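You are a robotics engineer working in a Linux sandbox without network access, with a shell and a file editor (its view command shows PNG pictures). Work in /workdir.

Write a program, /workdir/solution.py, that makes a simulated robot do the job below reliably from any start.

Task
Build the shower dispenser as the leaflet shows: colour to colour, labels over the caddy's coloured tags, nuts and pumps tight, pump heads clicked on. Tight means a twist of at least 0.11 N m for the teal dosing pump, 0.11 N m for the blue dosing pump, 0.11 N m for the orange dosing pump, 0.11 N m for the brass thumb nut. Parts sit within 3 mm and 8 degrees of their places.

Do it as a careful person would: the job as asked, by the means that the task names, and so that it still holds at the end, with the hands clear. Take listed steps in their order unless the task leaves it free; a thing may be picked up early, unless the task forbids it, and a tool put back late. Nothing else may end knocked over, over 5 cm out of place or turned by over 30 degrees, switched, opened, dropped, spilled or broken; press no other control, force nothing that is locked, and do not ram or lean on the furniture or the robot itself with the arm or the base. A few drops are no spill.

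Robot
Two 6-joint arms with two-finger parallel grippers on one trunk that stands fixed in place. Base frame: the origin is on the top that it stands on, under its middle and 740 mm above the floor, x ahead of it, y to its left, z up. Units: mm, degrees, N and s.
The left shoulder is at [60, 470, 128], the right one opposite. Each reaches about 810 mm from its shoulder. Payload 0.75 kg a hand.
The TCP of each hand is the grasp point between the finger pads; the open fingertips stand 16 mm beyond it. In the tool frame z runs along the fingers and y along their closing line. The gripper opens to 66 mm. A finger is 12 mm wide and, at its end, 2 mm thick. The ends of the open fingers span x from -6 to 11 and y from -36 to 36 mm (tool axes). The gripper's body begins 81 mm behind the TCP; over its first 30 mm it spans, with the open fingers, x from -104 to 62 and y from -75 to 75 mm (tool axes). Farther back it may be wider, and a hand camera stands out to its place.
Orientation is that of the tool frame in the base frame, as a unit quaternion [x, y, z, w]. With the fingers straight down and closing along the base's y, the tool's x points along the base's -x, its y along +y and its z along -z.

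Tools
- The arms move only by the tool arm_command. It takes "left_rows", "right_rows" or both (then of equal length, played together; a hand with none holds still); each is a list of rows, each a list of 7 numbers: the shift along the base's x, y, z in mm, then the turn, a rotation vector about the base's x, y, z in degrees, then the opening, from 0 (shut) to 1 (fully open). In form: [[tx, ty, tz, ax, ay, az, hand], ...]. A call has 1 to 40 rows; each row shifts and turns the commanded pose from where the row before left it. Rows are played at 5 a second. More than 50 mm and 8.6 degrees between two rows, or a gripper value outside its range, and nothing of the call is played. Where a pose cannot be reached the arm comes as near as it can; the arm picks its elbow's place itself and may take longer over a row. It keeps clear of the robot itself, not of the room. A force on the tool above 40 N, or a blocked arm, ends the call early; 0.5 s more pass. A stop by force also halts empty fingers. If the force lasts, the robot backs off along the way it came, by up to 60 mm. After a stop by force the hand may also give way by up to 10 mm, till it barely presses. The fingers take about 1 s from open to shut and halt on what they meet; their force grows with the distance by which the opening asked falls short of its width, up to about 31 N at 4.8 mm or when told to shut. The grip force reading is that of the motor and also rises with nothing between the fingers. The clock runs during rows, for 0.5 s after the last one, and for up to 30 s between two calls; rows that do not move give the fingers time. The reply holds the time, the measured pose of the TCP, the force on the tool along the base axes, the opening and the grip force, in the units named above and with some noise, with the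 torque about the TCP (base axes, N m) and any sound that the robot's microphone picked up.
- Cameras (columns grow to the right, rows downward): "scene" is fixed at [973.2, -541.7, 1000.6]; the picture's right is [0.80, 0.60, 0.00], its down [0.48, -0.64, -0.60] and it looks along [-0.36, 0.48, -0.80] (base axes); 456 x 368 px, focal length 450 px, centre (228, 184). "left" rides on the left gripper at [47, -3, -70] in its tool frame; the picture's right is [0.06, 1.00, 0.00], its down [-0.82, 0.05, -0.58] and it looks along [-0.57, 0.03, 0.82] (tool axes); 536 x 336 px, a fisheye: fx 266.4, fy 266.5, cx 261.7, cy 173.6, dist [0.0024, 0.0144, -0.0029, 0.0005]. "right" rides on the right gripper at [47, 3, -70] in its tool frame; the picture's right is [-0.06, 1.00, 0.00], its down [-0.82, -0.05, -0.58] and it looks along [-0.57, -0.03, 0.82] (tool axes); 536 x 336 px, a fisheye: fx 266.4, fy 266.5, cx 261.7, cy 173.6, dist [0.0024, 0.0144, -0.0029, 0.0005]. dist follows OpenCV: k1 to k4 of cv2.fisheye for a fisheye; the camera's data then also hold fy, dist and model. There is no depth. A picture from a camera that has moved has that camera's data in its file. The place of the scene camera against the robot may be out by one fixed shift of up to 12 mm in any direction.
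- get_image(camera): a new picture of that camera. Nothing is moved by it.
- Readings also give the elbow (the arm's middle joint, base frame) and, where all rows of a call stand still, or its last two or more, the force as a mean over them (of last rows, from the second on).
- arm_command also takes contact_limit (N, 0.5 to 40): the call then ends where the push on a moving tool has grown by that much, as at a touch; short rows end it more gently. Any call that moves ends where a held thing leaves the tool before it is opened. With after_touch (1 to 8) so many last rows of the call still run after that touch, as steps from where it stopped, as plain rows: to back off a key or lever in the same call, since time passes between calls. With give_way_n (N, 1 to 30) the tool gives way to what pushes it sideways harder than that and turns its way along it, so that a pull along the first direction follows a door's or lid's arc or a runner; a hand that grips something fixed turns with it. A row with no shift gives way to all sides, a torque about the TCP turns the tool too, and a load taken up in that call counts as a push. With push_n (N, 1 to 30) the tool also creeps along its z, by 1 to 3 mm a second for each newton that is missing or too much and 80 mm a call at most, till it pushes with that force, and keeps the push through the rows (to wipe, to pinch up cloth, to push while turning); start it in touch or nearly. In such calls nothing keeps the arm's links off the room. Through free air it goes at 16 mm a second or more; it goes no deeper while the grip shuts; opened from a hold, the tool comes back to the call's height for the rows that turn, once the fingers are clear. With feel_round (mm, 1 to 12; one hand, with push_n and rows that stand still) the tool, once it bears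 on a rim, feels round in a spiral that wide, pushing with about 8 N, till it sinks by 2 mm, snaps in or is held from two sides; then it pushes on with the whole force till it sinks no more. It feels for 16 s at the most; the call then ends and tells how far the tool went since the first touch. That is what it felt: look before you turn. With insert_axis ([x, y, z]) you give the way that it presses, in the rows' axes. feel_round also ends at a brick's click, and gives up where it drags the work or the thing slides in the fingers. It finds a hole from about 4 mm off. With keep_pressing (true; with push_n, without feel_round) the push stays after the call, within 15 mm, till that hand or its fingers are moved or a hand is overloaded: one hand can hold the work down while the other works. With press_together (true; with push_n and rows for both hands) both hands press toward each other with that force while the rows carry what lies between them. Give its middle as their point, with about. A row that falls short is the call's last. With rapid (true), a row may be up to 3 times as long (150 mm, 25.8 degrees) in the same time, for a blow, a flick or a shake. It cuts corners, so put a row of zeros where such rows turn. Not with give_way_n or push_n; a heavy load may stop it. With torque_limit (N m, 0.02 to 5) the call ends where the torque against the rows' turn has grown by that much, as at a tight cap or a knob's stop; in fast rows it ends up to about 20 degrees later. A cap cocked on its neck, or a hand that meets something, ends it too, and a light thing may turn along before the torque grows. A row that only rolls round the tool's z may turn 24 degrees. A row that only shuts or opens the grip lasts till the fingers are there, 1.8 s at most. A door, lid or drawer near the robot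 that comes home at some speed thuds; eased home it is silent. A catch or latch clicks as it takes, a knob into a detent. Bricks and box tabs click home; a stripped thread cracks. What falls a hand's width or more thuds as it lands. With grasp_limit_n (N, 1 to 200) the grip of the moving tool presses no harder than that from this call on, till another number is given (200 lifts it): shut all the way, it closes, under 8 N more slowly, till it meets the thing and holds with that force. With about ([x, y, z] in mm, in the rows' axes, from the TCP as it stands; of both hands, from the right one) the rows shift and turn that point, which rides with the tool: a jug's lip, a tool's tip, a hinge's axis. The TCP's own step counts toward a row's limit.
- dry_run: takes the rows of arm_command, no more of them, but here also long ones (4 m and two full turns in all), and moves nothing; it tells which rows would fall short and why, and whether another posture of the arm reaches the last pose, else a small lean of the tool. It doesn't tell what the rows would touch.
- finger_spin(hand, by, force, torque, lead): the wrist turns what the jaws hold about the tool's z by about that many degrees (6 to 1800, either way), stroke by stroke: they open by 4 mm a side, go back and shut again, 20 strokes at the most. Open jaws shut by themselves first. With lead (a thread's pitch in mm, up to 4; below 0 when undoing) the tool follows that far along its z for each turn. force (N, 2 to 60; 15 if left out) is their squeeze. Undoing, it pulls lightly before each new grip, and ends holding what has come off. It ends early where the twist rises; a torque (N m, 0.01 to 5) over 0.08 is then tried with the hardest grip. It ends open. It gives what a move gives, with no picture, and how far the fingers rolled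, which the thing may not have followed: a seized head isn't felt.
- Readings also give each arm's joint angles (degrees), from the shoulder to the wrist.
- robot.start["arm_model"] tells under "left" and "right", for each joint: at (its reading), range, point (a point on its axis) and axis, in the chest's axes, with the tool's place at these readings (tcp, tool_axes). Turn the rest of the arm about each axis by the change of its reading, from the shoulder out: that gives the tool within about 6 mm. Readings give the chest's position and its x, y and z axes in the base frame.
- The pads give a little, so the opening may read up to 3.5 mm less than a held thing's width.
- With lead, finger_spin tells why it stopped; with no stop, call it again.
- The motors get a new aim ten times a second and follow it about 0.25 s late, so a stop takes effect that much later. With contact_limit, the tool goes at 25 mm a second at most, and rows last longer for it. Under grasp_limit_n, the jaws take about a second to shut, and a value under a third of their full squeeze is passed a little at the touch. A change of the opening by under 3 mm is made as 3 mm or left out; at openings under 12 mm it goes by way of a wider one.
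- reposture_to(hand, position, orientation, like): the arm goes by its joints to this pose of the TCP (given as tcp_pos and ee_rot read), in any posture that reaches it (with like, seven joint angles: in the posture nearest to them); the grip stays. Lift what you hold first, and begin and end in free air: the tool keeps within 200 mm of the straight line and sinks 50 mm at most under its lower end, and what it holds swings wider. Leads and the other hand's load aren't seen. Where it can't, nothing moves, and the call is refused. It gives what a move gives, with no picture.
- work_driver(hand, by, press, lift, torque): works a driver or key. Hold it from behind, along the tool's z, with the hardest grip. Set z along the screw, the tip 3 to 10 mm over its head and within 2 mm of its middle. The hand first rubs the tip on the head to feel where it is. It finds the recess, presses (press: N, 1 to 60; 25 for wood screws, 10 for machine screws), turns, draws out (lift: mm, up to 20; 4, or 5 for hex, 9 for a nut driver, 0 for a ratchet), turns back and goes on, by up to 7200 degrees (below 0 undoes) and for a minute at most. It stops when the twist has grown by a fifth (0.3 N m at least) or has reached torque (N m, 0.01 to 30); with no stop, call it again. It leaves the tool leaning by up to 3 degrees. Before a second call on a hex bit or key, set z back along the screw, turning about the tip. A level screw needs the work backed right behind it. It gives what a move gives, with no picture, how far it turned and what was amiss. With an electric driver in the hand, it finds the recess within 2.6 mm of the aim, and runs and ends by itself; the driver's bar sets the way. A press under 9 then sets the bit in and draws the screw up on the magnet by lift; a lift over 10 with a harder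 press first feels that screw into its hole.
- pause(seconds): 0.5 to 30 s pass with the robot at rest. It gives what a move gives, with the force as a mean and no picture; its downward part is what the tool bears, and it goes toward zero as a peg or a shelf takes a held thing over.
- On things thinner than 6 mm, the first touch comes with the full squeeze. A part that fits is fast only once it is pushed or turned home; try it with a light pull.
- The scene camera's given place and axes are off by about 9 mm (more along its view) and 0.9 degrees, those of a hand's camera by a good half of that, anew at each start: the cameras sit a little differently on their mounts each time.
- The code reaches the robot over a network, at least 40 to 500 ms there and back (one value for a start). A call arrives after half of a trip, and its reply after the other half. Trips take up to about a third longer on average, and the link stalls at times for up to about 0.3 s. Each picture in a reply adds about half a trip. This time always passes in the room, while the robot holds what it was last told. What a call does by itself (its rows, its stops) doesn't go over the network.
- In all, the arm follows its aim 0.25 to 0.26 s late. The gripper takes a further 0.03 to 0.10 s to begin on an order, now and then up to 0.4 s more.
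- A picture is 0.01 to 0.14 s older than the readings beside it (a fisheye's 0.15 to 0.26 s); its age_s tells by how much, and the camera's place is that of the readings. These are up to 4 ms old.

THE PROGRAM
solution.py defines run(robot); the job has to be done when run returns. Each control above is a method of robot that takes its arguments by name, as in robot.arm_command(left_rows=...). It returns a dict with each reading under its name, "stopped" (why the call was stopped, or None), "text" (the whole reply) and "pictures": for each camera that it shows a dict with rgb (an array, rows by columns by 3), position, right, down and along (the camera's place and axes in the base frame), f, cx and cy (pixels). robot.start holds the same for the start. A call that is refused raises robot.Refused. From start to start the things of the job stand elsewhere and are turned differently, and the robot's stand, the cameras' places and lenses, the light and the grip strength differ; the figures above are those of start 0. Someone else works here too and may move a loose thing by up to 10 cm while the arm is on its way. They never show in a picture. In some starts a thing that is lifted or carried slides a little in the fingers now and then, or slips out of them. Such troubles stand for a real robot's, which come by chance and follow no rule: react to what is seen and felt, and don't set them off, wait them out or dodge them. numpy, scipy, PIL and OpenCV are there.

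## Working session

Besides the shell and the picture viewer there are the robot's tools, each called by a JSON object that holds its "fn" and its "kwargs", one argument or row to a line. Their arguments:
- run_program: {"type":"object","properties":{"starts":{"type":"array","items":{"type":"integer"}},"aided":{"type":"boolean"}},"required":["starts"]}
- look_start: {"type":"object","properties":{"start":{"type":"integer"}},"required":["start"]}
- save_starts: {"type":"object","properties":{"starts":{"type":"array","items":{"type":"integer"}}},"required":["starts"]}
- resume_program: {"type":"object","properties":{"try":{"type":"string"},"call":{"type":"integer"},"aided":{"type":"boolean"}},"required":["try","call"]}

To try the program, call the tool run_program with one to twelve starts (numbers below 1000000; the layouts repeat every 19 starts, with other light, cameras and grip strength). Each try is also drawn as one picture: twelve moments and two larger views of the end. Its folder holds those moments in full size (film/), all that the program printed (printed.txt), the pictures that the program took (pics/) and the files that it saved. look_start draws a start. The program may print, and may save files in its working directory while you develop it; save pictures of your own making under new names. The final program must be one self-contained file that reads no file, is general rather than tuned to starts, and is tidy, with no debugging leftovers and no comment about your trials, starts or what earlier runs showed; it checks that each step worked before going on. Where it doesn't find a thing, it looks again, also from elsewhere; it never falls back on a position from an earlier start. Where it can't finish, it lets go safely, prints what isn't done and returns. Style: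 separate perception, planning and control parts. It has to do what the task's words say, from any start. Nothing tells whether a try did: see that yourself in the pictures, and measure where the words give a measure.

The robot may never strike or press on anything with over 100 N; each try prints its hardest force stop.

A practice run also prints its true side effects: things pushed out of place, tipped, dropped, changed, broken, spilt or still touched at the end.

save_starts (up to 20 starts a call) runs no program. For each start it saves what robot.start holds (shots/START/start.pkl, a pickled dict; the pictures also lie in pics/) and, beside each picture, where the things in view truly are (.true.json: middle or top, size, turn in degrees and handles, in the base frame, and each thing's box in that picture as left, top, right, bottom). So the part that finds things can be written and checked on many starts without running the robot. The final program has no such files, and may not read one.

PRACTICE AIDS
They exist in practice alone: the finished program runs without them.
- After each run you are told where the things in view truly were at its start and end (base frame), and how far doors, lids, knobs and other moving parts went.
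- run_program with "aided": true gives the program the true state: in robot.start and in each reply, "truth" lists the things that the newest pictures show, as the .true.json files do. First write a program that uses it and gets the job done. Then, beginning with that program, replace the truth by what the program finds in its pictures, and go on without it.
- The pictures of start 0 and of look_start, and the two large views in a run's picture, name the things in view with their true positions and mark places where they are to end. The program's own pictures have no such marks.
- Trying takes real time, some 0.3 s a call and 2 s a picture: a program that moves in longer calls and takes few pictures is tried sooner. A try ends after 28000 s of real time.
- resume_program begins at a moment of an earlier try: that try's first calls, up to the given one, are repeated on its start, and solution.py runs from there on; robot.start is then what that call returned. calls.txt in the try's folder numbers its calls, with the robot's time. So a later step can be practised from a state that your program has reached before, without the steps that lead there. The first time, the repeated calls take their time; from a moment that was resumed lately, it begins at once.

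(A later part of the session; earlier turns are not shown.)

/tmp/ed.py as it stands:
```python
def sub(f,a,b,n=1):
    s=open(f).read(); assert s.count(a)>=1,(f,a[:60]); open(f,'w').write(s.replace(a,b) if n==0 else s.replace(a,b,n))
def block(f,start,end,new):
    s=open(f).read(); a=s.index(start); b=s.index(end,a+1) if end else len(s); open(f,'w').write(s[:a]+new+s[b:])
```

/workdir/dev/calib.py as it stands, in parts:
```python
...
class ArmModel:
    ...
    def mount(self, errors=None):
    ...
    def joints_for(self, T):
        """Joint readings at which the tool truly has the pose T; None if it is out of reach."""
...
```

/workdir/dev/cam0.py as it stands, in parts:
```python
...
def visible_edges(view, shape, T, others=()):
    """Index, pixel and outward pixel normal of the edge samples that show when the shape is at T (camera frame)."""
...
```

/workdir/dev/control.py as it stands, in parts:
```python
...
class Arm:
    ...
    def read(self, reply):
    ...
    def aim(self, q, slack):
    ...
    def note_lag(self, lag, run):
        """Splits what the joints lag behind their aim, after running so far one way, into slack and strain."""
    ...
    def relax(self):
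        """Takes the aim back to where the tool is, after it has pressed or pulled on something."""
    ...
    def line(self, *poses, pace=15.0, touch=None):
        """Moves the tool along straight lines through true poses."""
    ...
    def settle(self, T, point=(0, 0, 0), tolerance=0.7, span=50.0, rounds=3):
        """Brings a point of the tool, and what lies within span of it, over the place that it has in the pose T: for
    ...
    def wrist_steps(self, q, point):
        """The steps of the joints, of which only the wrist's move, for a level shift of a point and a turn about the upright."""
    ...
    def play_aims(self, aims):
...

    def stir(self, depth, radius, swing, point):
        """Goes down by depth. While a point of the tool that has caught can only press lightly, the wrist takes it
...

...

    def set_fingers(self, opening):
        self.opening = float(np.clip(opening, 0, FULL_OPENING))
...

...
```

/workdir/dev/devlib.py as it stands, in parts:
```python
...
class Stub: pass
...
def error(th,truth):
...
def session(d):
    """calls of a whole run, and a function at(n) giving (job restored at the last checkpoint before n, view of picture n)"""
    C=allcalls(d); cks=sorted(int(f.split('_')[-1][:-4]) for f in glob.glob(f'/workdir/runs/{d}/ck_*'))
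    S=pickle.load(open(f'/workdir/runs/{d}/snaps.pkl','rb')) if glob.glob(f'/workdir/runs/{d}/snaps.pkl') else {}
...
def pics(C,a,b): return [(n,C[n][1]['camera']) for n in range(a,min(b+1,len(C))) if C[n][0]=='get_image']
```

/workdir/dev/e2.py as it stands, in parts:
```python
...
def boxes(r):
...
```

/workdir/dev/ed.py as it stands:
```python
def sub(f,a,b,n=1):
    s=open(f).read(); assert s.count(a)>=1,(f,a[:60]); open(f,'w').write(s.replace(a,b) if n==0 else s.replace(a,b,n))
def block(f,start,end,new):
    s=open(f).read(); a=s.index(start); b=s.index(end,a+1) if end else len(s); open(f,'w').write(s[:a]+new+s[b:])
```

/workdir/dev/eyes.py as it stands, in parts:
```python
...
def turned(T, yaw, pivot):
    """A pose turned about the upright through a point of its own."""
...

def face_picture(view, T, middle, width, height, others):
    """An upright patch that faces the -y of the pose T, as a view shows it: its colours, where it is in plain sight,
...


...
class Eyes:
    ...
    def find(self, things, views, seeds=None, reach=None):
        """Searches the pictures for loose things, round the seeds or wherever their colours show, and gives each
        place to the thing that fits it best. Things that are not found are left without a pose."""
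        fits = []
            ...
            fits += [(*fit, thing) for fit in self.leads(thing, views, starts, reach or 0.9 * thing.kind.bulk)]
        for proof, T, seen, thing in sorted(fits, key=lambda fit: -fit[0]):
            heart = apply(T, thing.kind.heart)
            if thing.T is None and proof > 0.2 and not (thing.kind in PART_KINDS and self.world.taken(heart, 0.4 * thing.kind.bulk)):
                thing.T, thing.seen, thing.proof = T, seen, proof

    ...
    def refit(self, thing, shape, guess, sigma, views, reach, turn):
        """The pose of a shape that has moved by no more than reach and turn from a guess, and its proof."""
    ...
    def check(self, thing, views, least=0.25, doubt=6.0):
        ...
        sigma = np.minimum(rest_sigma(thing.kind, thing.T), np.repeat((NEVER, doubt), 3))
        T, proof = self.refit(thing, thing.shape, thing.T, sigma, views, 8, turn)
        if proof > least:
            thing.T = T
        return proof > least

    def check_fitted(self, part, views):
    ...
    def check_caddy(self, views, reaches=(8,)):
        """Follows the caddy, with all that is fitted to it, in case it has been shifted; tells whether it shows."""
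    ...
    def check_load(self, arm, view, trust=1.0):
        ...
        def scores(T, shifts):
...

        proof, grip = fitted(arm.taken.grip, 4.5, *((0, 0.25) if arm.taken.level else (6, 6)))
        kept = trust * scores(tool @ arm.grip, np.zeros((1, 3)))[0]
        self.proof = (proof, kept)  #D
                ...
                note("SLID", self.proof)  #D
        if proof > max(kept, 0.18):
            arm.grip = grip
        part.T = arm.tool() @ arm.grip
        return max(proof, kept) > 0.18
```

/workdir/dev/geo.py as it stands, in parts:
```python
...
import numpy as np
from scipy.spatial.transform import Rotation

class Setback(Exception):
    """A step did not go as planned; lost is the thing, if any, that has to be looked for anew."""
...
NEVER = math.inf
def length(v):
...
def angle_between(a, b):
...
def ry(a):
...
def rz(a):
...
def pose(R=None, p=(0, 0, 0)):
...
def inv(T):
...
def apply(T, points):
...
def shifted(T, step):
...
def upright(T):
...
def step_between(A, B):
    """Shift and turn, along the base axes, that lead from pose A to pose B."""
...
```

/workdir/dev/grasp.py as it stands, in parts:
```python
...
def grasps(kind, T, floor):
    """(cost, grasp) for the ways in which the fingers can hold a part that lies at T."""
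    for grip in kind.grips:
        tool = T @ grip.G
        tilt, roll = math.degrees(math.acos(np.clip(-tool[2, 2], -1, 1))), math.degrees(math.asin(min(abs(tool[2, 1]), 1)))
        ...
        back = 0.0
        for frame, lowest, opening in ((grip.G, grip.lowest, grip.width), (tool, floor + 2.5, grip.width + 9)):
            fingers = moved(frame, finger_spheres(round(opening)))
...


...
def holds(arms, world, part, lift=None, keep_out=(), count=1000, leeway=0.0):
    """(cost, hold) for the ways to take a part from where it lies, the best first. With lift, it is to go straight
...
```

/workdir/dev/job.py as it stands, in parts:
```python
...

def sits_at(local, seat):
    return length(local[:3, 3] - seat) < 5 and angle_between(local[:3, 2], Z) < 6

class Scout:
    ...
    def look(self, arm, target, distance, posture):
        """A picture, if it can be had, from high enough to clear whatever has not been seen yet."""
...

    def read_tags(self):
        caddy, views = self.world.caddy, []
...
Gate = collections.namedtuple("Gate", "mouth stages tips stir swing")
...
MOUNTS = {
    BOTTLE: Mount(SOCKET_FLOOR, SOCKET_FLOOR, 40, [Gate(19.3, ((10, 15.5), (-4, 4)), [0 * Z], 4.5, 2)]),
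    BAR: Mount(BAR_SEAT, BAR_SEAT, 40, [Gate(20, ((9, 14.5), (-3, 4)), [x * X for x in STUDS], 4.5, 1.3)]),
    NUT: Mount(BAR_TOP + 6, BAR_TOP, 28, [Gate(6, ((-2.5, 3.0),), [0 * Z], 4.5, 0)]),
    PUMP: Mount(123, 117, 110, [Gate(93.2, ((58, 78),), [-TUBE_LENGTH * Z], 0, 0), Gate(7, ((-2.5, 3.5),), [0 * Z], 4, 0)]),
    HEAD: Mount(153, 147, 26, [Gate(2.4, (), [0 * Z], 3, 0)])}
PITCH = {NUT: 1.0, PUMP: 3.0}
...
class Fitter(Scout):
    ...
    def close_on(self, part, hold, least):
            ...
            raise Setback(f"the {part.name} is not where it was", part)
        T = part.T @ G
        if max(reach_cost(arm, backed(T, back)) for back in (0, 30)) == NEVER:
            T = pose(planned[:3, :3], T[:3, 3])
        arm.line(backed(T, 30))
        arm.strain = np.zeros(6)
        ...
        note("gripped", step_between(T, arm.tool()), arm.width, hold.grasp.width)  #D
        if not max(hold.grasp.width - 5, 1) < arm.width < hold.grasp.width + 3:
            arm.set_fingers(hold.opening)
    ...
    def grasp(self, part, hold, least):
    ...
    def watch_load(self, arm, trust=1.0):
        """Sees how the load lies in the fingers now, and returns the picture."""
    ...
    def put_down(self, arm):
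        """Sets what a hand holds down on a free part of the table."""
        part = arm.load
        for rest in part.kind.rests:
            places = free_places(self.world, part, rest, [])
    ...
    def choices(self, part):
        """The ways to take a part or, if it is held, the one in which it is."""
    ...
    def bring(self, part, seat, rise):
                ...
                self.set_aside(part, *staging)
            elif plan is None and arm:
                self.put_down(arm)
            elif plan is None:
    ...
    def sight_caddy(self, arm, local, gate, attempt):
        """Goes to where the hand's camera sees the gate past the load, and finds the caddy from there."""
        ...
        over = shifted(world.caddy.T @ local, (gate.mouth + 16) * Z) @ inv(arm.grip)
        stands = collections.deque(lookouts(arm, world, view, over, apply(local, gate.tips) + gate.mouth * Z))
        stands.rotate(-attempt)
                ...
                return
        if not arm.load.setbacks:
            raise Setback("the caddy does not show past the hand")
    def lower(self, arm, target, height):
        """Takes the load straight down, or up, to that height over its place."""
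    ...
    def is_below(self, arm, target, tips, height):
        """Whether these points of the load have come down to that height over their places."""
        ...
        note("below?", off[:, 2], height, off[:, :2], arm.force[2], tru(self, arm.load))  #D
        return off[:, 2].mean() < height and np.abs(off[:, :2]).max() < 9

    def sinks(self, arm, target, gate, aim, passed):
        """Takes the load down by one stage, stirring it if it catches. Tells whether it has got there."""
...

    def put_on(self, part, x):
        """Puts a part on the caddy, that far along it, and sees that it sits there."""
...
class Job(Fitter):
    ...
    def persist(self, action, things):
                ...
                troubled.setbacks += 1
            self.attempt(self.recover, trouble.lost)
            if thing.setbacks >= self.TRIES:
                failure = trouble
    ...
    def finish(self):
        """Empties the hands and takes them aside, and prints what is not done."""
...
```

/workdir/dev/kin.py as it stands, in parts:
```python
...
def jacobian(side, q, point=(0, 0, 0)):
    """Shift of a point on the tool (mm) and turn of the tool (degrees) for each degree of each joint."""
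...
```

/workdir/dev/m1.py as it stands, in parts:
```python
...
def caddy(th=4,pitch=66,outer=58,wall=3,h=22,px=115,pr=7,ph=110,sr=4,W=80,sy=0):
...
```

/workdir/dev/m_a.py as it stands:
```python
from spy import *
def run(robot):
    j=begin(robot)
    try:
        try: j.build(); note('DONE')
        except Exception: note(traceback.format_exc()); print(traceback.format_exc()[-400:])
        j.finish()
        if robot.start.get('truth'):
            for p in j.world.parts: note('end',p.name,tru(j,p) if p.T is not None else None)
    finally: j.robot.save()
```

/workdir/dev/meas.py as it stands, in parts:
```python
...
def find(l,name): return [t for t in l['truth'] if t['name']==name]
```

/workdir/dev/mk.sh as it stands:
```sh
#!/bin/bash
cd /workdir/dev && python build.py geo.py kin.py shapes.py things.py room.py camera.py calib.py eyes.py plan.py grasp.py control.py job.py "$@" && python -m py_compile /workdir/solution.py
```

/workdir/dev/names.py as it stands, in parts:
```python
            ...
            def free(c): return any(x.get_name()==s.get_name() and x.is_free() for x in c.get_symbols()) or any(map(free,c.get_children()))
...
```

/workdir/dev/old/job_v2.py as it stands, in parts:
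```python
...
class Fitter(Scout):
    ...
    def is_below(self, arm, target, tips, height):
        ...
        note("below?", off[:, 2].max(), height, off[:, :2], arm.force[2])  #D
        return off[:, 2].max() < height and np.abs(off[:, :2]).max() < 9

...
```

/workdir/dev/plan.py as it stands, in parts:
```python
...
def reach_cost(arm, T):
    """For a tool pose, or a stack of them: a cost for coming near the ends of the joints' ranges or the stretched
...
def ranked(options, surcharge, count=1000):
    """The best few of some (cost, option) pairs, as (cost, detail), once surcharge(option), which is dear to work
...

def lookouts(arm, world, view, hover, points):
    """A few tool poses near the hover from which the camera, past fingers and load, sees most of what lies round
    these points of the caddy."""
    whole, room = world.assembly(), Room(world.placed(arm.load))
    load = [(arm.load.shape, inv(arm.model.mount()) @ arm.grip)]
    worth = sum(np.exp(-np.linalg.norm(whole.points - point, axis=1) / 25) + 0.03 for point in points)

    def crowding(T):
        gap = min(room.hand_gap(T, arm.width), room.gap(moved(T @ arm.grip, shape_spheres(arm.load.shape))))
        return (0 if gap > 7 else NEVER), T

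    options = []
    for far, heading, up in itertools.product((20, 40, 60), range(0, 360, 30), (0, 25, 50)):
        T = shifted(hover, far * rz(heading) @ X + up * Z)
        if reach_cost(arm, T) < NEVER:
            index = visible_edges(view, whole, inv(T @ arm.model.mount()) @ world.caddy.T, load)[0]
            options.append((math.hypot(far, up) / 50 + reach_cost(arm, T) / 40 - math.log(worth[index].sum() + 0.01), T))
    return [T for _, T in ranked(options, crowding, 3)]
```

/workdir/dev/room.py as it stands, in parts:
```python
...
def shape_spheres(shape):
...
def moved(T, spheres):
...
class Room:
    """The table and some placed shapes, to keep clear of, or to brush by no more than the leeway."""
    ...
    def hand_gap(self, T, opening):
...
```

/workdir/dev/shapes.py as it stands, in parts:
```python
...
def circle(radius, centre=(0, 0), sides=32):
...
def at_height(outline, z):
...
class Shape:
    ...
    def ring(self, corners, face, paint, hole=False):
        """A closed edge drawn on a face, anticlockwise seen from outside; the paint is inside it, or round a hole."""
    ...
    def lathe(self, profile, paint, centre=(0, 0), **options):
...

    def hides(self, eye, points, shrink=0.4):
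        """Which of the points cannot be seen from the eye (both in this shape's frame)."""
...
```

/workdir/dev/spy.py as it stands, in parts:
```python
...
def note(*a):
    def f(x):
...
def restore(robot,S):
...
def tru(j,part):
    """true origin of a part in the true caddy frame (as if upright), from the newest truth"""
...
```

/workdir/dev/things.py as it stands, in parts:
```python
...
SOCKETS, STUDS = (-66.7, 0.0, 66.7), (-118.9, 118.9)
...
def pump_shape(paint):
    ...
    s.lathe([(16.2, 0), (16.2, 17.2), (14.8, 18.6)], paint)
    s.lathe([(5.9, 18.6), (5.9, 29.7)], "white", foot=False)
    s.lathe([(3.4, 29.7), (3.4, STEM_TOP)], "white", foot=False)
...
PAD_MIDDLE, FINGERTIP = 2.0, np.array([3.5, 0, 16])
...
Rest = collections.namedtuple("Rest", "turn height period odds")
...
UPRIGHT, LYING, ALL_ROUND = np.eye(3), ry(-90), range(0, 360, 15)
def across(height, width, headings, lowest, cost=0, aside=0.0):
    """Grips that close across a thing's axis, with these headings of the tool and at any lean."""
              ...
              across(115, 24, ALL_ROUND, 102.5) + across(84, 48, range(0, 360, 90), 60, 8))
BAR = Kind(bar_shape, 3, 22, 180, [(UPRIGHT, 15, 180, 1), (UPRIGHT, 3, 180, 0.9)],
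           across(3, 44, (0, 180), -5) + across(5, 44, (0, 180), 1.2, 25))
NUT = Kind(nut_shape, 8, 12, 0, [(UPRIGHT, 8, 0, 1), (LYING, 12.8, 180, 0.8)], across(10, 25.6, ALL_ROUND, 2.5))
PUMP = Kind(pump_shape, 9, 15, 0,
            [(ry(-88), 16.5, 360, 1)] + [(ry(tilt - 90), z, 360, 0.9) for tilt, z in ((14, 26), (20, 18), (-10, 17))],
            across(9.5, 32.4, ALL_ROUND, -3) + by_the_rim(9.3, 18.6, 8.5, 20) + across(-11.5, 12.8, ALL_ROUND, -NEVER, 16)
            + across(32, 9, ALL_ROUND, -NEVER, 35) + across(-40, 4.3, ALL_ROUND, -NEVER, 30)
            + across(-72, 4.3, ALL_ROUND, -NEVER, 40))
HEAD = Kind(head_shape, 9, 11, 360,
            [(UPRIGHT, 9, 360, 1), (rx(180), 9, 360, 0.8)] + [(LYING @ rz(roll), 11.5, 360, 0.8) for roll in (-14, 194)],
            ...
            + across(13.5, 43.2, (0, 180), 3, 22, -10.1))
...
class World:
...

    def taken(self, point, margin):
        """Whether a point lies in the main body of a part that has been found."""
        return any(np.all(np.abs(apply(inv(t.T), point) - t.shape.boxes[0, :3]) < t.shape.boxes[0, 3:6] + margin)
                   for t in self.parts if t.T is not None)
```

View /tmp/s.png

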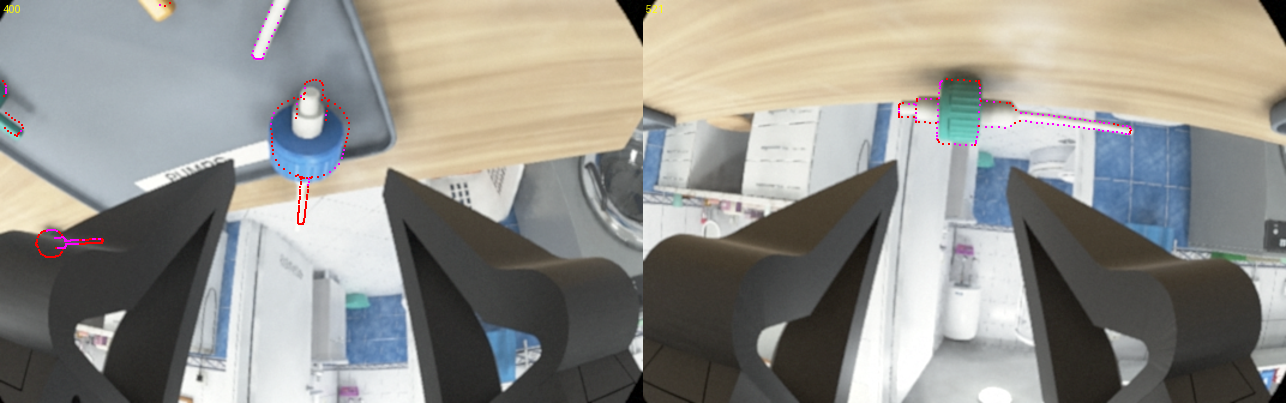

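```bash
cd /workdir/dev; cat > /tmp/e1.py <<'E'
from ed import *
# things
sub('things.py','''    s.lathe([(5.9, 18.6), (5.9, 29.7)], "white", foot=False)''','''    s.ring(at_height(circle(12.8)[::-1], 0), -Z, "dark")
    s.lathe([(5.9, 18.6), (5.9, 29.7)], "white", foot=False)''')
sub('things.py','''[(UPRIGHT, 15, 180, 1), (UPRIGHT, 3, 180, 0.9)],
           across(3, 44, (0, 180), -5) + across(5, 44, (0, 180), 1.2, 25))''','''[(UPRIGHT, 3, 180, 0.9), (UPRIGHT, 15, 180, 1)],
           across(3, 44, (0, 180), -5) + across(13, 44, (0, 180), 0, 25))''')
block('things.py','    def taken(self, point, margin):',None,'''    def taken(self, point, margin):
        """Whether a point lies in a part that has been found."""
        return any(t.shape.holds(apply(inv(t.T), point), margin) for t in self.parts if t.T is not None)
''')
sub('shapes.py','''    def hides(self, eye''','''    def holds(self, point, margin):
        return np.all(np.abs(point - self.boxes[:, :3]) < self.boxes[:, 3:6] + margin, axis=1).any()

    def hides(self, eye''')
sub('geo.py','from scipy.spatial','from scipy.optimize import linear_sum_assignment\nfrom scipy.spatial')
# eyes
sub('eyes.py','''def face_picture(''','''def allot(fits):
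    """Of some (proof, pose, sightings, thing) fits, those that agree best with the pictures if each thing has one
    place, and each place one thing."""
    things, places, best = list({fit[3]: None for fit in fits}), [], {}
    for fit in sorted(fits, key=lambda fit: -fit[0]):
        _, T, _, thing = fit
        heart = apply(T, thing.kind.heart)
        places.append((thing.shape, inv(T)))
        place = next(k for k, (shape, back) in enumerate(places) if k == len(places) - 1 or shape.holds(apply(back, heart), 4))
        best.setdefault((things.index(thing), place), fit)
    proofs = np.zeros((len(things), len(places)))
    for cell, fit in best.items():
        proofs[cell] = fit[0] ** 2
    return [best[cell] for cell in zip(*linear_sum_assignment(proofs, maximize=True)) if cell in best]


def face_picture(''')
block('eyes.py','''        for proof, T, seen, thing in sorted(fits, key=lambda fit: -fit[0]):
            heart = apply(T, thing.kind.heart)
            if thing.T is None''','''    def read_tags''','''        free = [(proof, T, seen, thing) for proof, T, seen, thing in fits if proof > 0.2
                and not (thing.kind in PART_KINDS and self.world.taken(apply(T, thing.kind.heart), 0.4 * thing.kind.bulk))]
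        self.fits = free  #D
        for proof, T, seen, thing in allot(free):
            thing.T, thing.seen, thing.proof = T, seen, proof

''')
sub('eyes.py','''        """Searches the pictures for loose things, round the seeds or wherever their colours show, and gives each
        place to the thing that fits it best. Things that are not found are left without a pose."""''','''        """Searches the pictures for loose things, round the seeds or wherever their colours show. Things that are not
        found are left without a pose."""''')
sub('eyes.py','''        T, proof = self.refit(thing, thing.shape, thing.T, sigma, views, 8, turn)
        if proof > least:''','''        T, proof = self.refit(thing, thing.shape, thing.T, sigma, views, 8, turn)
        if thing.kind is PUMP and not upright(T):
            end_for_end = self.refit(thing, thing.shape, turned(thing.T, 180, PUMP.heart), sigma, views, 8, turn)
            T, proof = end_for_end if end_for_end[1] > max(1.3 * proof, 0.48) else (T, proof)
        if proof > least:''')
sub('eyes.py','''        if proof > max(kept, 0.18):
            arm.grip = grip
''','''        if proof > max(kept, 0.18):
            arm.grip = grip
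            arm.taken = arm.taken._replace(grip=grip) if part.kind is BAR else arm.taken
''')
sub('eyes.py','''        kept = trust * scores(''','''        kept = (1.0 if part.kind is BAR else trust) * scores(''')
sub('eyes.py','''if arm.taken.level else (6, 6)))''','''if arm.taken.level else (9 if part.kind is BAR else 6, 6)))''')
# plan
block('plan.py','def lookouts(',None,'''def lookouts(arm, world, view, hover, points):
    """A few choices of tool poses near the hover from which the camera, past fingers and load, sees most of what lies
    round these points of the caddy. Where they are several, each choice has a pose on either side of them."""
    whole, room = world.assembly(), Room(world.placed(arm.load))
    load = [(arm.load.shape, inv(arm.model.mount()) @ arm.grip)]
    worth = np.array([np.exp(-np.linalg.norm(whole.points - point, axis=1) / 25) + 0.03 / len(points) ** 2 for point in points])

    def blindness(T):
        if reach_cost(arm, T) == NEVER:
            return NEVER
        index = visible_edges(view, whole, inv(T @ arm.model.mount()) @ world.caddy.T, load)[0]
        return reach_cost(arm, T) / 40 - np.log(worth[:, index].sum(1) + 0.01).sum()

    def crowding(stands):
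        gap = min(min(room.hand_gap(T, arm.width), room.gap(moved(T @ arm.grip, shape_spheres(arm.load.shape)))) for T in stands)
        return (0 if gap > 7 else NEVER), stands

    options = []
    for far, heading, up in itertools.product((20, 40, 60, 80), range(0, 360 // len(points), 30 // len(points)), (0, 25, 50)):
        stands = [shifted(hover, world.caddy.T[:3, :3] @ rz(side * heading) @ (far, 0, up)) for side in (1, -1)[:len(points)]]
        options.append((math.hypot(far, up) / 50 + np.mean([blindness(T) for T in stands]), stands))
    return [stands for _, stands in ranked(options, crowding, 3)]
''')
# grasp
sub('grasp.py','''    for grip in kind.grips:
        tool = T @ grip.G''','''    floor += 0.6 if kind is BAR else 2.5
    for grip in kind.grips:
        tool = T @ grip.G''')
sub('grasp.py','(tool, floor + 2.5, grip.width + 9)','(tool, floor, grip.width + 9)')
# control
block('control.py','    def stir(','    def set_fingers','''    def per_newton(self, point):
        """How far each joint gives, and has to be aimed on, where a point of the tool bears down with one newton."""
        return -self.GIVE * np.degrees(jacobian(self.side, self.q, point)[2]) / 1000

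    def stir(self, T, point, depth, radius, swing):
        """Leans lightly on a point of the tool that has caught, so that it sinks by depth once it is free. Meanwhile the
        wrist takes it on a growing spiral round its place in the pose T, and swings it to and fro."""
        wrist, press = self.wrist_steps(self.q, point), self.per_newton(point)
        press *= -depth / (jacobian(self.side, self.q, point)[2] @ press)
        centre = np.r_[(apply(T, point) - apply(self.tool(), point))[:2], step_between(self.tool(), T)[5]].clip(-5, 5)
        slack = np.where(np.abs(press) > 0.3 * self.LEAST_STEP + 0.05, np.sign(press) * self.FRICTION, self.slack)
        aims = [self.aim(self.q, self.slack)]
        for k in range(1, 40):
            share = np.interp(k, (0, 3, 33, 39), (0, 0.1, min(1, 6 / depth), 1))
            size = np.interp(k, (2, 8, 32, 37), (0, 0.4, 1, 0))
            sway = size * np.array([radius * math.cos(0.85 * k), radius * math.sin(0.85 * k), swing * math.sin(1.35 * k)])
            goal = self.q + share * press + wrist @ (min(k / 3, 1) * centre + sway)
            aims.append(self.aim(goal, slack))
        self.play_aims(aims)
        self.note_lag(slack + goal - self.q, np.zeros(6))

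    def push(self, most, farthest, point):
        """Leans straight down on a point of the tool, harder and harder, till a snap is heard, or the force (N) or the
        depth is reached."""
        q, per_newton, start, force = self.q + self.strain, self.per_newton(point), self.tool(), 0.0
        while force < most and "snap" not in self.heard and self.force[2] < 33 and start[2, 3] - self.tool()[2, 3] < farthest:
            self.play_aims([self.aim(q + (force + more) * per_newton, self.slack) for more in (0, 1.5, 3)])
            force += 3
        self.strain = q + force * per_newton - self.q
        note("pushed", force, self.force, self.heard, step_between(start, self.tool()))  #D

''')
# job
sub('job.py','''Gate(20, ((9, 14.5), (-3, 4)), [x * X for x in STUDS], 4.5, 1.3)''','''Gate(20, ((9, 15.5), (-1, 9.5)), [x * X for x in SOCKETS[::2]], 4, 1.5)''')
sub('job.py','''Gate(7, ((-2.5, 3.5),), [0 * Z], 4, 0)''','''Gate(7, ((-1.5, 3.5),), [0 * Z], 3.2, 0)''')
sub('job.py','''Gate(2.4, (), [0 * Z], 3, 0)''','''Gate(2.4, (), [0 * Z], 2.5, 0)''')
sub('job.py','''        T = part.T @ G
        if max(reach_cost''','''        T = part.T @ G
        if length(step_between(planned, T)[3:]) > 90:
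            raise Setback(f"the {part.name} lies the other way round")
        if max(reach_cost''')
sub('job.py','''        if not max(hold.grasp.width - 5, 1) < arm.width < hold.grasp.width + 3:''','''        if not max(hold.grasp.width - (3.4 if part.kind is NUT else 5), 1) < arm.width < hold.grasp.width + 3:''')
sub('job.py','''        """Sets what a hand holds down on a free part of the table."""
        part = arm.load
        for rest in part.kind.rests:''','''        """Sets what a hand holds down on a free part of the table: so that it rests or, failing that, as it hangs."""
        part = arm.load
        lowest = max(apply(arm.grip, part.shape.points)[:, 2].max(), FINGERTIP[2] + 2)
        hanging = Rest(ry(180) @ arm.grip[:3, :3], lowest + 1 - apply(arm.grip, part.kind.heart)[2], 360, 1)
        for rest in part.kind.rests + [hanging]:''')
sub('job.py','''            elif plan is None and arm:
''','''            elif arm and cost > 1000:
''')
block('job.py','''        stands = collections.deque(lookouts(''','''        if not arm.load.setbacks:''','''        choices = collections.deque(lookouts(arm, world, view, over, apply(local, gate.tips) + gate.mouth * Z))
        choices.rotate(-attempt)
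        for stands in choices:
            views = []
            for stand in stands:
                arm.line(stand)
                views.append(self.watch_load(arm))
            before = world.caddy.T  #D
            seen = self.eyes.check_caddy(views)
            note("lookout", stand[:3, 3] - over[:3, 3], seen, step_between(before, world.caddy.T), self.eyes.proof)  #D
            if seen:
                return
''')
sub('job.py','return off[:, 2].mean() < height and','return off[:, 2].max() < height and')
block('job.py','    def sinks(','    def put_on(','''    def stir(self, arm, target, gate, depth):
        arm.relax()
        arm.stir(target @ inv(arm.grip), apply(arm.grip, np.mean(gate.tips, 0)), depth, gate.stir, gate.swing)

    def sinks(self, arm, target, gate, aim, passed):
        """Takes the load down by one stage, stirring it if it catches. Tells whether it has got there."""
        self.lower(arm, target, aim)
        if self.is_below(arm, target, gate.tips, passed):
            return True
        if gate.stir:
            self.stir(arm, target, gate, np.clip(arm.load.T[2, 3] - target[2, 3] - aim, 4, 11))
        return gate.stir and self.is_below(arm, target, gate.tips, passed)

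    def wedge(self, arm, target, gate):
        """Pushes a head on to its stem, no harder than the fingers can hold it."""
        self.lower(arm, target, -1)
        self.stir(arm, target, gate, 5)
        note("stirred", step_between(target, arm.tool() @ arm.grip), tru(self, arm.load))  #D
        arm.push(12, 7, arm.grip[:3, 3])
        note("wedged", tru(self, arm.load))  #D

    def enter(self, arm, local, gate, sighted):
        """Takes the load down through a gate. Where it catches, it is lifted and aimed anew, a little to one side."""
        part, span = arm.load, max(50, arm.load.shape.radius)
        for attempt in range(4):
            if not sighted:
                self.sight_caddy(arm, local, gate, attempt)
            target, point = self.world.caddy.T @ local, apply(arm.grip, np.mean(gate.tips, 0))
            aside = 1.2 * rz(120 * attempt + 60 * part.setbacks) @ X * (attempt > 1)
            high, middle, low = (shifted(target, aside + (gate.mouth + up) * Z) @ inv(arm.grip) for up in (19, 11, 5))
            arm.line(*([] if arm.model.joints_for(high) is None else [high]), middle, pace=8)
            arm.settle(middle, point, 1.5, span)
            if gate.stir:
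                self.lower(arm, target, gate.mouth + 6)
                arm.settle(low, point, span=span, rounds=0)
                note("settled", arm.tries, step_between(low @ arm.grip, arm.tool() @ arm.grip), tru(self, arm.load))  #D
            if part.kind is HEAD:
                return self.wedge(arm, target, gate)
            if all(self.sinks(arm, target, gate, *stage) for stage in gate.stages):
                return None
            arm.relax()
            self.lower(arm, target, gate.mouth + 18)
            if sighted:
                self.eyes.check_caddy([self.watch_load(arm)])
        part.needs_regrasp = part.kind is not BAR
        raise Setback(f"the {part.name} does not go on")

''')
E
python - <<'E'
import sys; sys.path.insert(0,'.'); exec(open('/tmp/e1.py').read())
E
grep -n "settled" ../runs/029_*/log.txt | awk '{print $6}' | sort -n | awk '{a[NR]=$1} END{for(i=1;i<=NR;i+=int(NR/12)) printf "%s ",a[i]; print a[NR],NR}'
```

```text
-7.7 -4.2 -2.9 -2.6 -2.2 -1.6 -1.0 -0.8 -0.4 -0.0 0.4 0.6 1.0 3.3 90
```

```bash
cd /workdir/dev; python - <<'E'
from ed import *
sub('job.py','for up in (19, 11, 5))','for up in (19, 12, 6))')
sub('job.py','''def sits_at(local, seat):
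    return length(local[:3, 3] - seat) < 5 and angle_between(local[:3, 2], Z) < 6''','''def sits_at(part, local, seat):
    """Whether a part is on its seat, with that pose in the caddy's frame. A head is righted as it is pressed home."""
    return length(local[:3, 3] - seat) < 5 and angle_between(local[:3, 2], Z) < (16 if part.kind is HEAD else 6)''')
sub('job.py','sits_at(local, seat)','sits_at(part, local, seat)',0)
sub('job.py','''            self.attempt(self.recover, trouble.lost)
''','''            thing.needs_regrasp |= thing.setbacks == 2 and thing.kind is not BAR
            self.attempt(self.recover, trouble.lost)
''')
E
cat > ts3.py <<'E'
from devlib import *
import sys
for d in sys.argv[1:]:
    C,at=session(d); n=min(int(f.split('_')[-1][:-4]) for f in glob.glob(f'/workdir/runs/{d}/ck_*')); rb=Stub(); rb.start=C[0][2]
    j=spy.restore(rb,pickle.load(open(f'/workdir/runs/{d}/ck_{n}.pkl','rb'))); w=j.world
    V=[at(k,j)[1] for k,_ in pics(C,1,n)]; truth=C[0][2]['truth']+[t for v in V for t in v.truth or []]
    small=w.pumps+w.heads+w.nuts; j.eyes.find(small,V)
    print(d,' '.join(f"{t.name[0]}{t.name.split()[-1][0]}:{t.proof:.2f}/"+(f"{length(error(t,truth)[:3]):.0f}" if t.T is not None else '-') for t in small),end=' | ')
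    h=w.heads[2]
    print('nut@head',max([f[0] for f in j.eyes.fits if f[3].kind is NUT and length(apply(f[1],NUT.heart)-h.heart())<12],default=0).__round__(2),'head@nut',[max([float(f[0]) for f in j.eyes.fits if f[3] is h and length(apply(f[1],HEAD.heart)-q.heart())<12],default=0).__round__(2) for q in w.nuts])
E
python ts3.py 029_start{35,23,24,27} & python ts3.py 029_start{30,33,37,40}; wait
```

```text
029_start30 tp:0.64/7 bp:0.56/9 op:0.71/8 th:0.72/7 bh:0.69/6 oh:0.68/6 fn:0.76/7 sn:0.69/7 | nut@head 0.63 head@nut [0.42, 0.42]
029_start33 tp:0.60/2 bp:0.54/1 op:0.66/2 th:0.68/3 bh:0.69/3 oh:0.68/3 fn:0.67/3 sn:0.78/3 | nut@head 0.61 head@nut [0.45, 0.54]
029_start37 tp:0.48/8 bp:0.61/11 op:0.61/9 th:0.64/9 bh:0.71/9 oh:0.69/11 fn:0.80/11 sn:0.79/11 | nut@head 0.62 head@nut [0.54, 0.55]
029_start40 tp:0.62/5 bp:0.58/6 op:0.63/7 th:0.70/6 bh:0.68/6 oh:0.63/8 fn:0.69/5 sn:0.76/6 | nut@head 0.65 head@nut [0.45, 0.48]
029_start35 tp:0.52/13 bp:0.53/11 op:0.58/12 th:0.66/11 bh:0.48/11 oh:0.58/11 fn:0.64/12 sn:0.74/11 | nut@head 0.66 head@nut [0.35, 0.4]
029_start23 tp:0.47/2 bp:0.63/2 op:0.58/1 th:0.68/1 bh:0.68/2 oh:0.48/2 fn:0.66/1 sn:0.79/0 | nut@head 0.57 head@nut [0.34, 0.53]
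029_start24 tp:0.60/8 bp:0.53/6 op:0.63/6 th:0.72/5 bh:0.71/6 oh:0.60/7 fn:0.82/6 sn:0.80/7 | nut@head 0.63 head@nut [0.5, 0.47]
029_start27 tp:0.50/3 bp:0.61/2 op:0.57/2 th:0.71/2 bh:0.71/2 oh:0.68/2 fn:0.79/1 sn:0.71/2 | nut@head 0.66 head@nut [0.47, 0]
```

```bash
cd /workdir/dev; cat > main.py <<'E'
from job import *
def run(robot):
    job = Job(robot)
    try:
        job.attempt(job.build)
    finally:
        job.finish()
E
cat > final.sh <<'E'
#!/bin/bash
cd /workdir/dev && ./mk.sh main.py && python strip.py && python -m py_compile /workdir/solution.py && cp /workdir/solution.py /workdir/dev/old/final_last.py && wc -l /workdir/solution.py
E
cat > strip.py <<'E'
import re
out=[]; guard=None
for l in open('/workdir/solution.py').read().split('\n'):
    if l.rstrip().endswith('#D'): continue
    ind=len(l)-len(l.lstrip())
    if guard is not None and ind>guard: l=l[4:]
    else: guard=None
    if l.rstrip().endswith('#R'): guard=ind; continue
    out.append(l)
open('/workdir/solution.py','w').write(open('/workdir/dev/head.txt').read()+'\n'.join(out))
E
cat > head.txt <<'E'
"""Builds the shower dispenser: bottles into the caddy, then the locking bar, its nuts, the pumps and their heads.

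The file runs from models (geometry, kinematics, shapes) through perception, planning and control to the job itself.
Things are found by fitting their shapes to the edges in the pictures, and arms and cameras are calibrated on the same
fits. Each step is checked; one that meets a setback is tried again after a new look.
"""

E
chmod +x final.sh; ./final.sh; grep -n "note(\|tru(\|checkpoint\|#D\|#R" ../solution.py; python names.py ../solution.py | head; ./mk.sh spy.py m_a.py
python - <<'E'
from devlib import *
for d,n in (('029_start37',180),('029_start30',168),('029_start33',206),('029_start40',685)):
    C,at=session(d); j,v=at(n); a=v.arm; w=j.world; m=MOUNTS[a.load.kind]; g=m.gates[0]
    local=inv(w.caddy.T)@a.tool()@a.grip; local=pose(rz(180*round(azimuth(local[:,0])/180)),(round(local[0,3]/66.7)*66.7,0,m.loose))
    over=shifted(w.caddy.T@local,(g.mouth+16)*Z)@inv(a.grip); t=time.time()
    for st in lookouts(a,w,v,over,apply(local,g.tips)+g.mouth*Z): print(d,[(T[:3,3]-over[:3,3]).round() for T in st],round(time.time()-t,2))
# flat bar + hanging put-down
C,at=session('029_start33'); j,v=at(290); b=j.world.bar; b.T=j.world.resting(BAR,BAR.rests[0],b.heart(),90); t=time.time()
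print([(round(c),h.arm.side,(b.T@h.grasp.G)[2,3].round(1)) for c,h in j.choices(b)][:5],time.time()-t)
C,at=session('029_start24'); j,v=at(640); j.set_aside=lambda p,h,T:print('aside',T[:3,3],T[:3,2]); j.put_down(v.arm)
E
```

```text
2669 /workdir/solution.py
unused half rectangle 237
unused arc rectangle 237
unused band loft 269
unused lo loft 269
unused hi loft 269
unused centre lathe 293
unused sides lathe 293
unused offset add 298
unused height across 465
unused width across 465
029_start37 [array([-42., -42.,  -0.]), array([ 42., -42.,   0.])] 0.47
029_start37 [array([-40., -69.,  -0.]), array([ 40., -69.,   0.])] 0.47
029_start37 [array([-57., -57.,  -0.]), array([ 57., -57.,   0.])] 0.47
029_start30 [array([-43., -42.,  -0.]), array([ 42., -43.,   0.])] 0.46
029_start30 [array([-40., -69.,   0.]), array([ 40., -69.,   0.])] 0.46
029_start30 [array([-52., -30.,  -0.]), array([ 52., -30.,   0.])] 0.46
029_start33 [array([-43., -42.,  -0.]), array([ 42., -43.,   0.])] 0.51
029_start33 [array([-52., -29.,  -0.]), array([ 52., -31.,   0.])] 0.51
029_start33 [array([-57., -56.,  -0.]), array([ 56., -57.,   0.])] 0.51
029_start40 [array([11., 17.,  0.])] 0.39
029_start40 [array([ 1., 20.,  0.])] 0.39
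029_start40 [array([18.,  9.,  0.])] 0.39
[(28, 'right', np.float64(16.6)), (28, 'right', np.float64(16.6)), (28, 'right', np.float64(16.8)), (28, 'right', np.float64(16.8)), (29, 'right', np.float64(18.0))] 0.10709691047668457
aside [301.4 405.6  16.6] [-0.2 -0.1  1. ]
```

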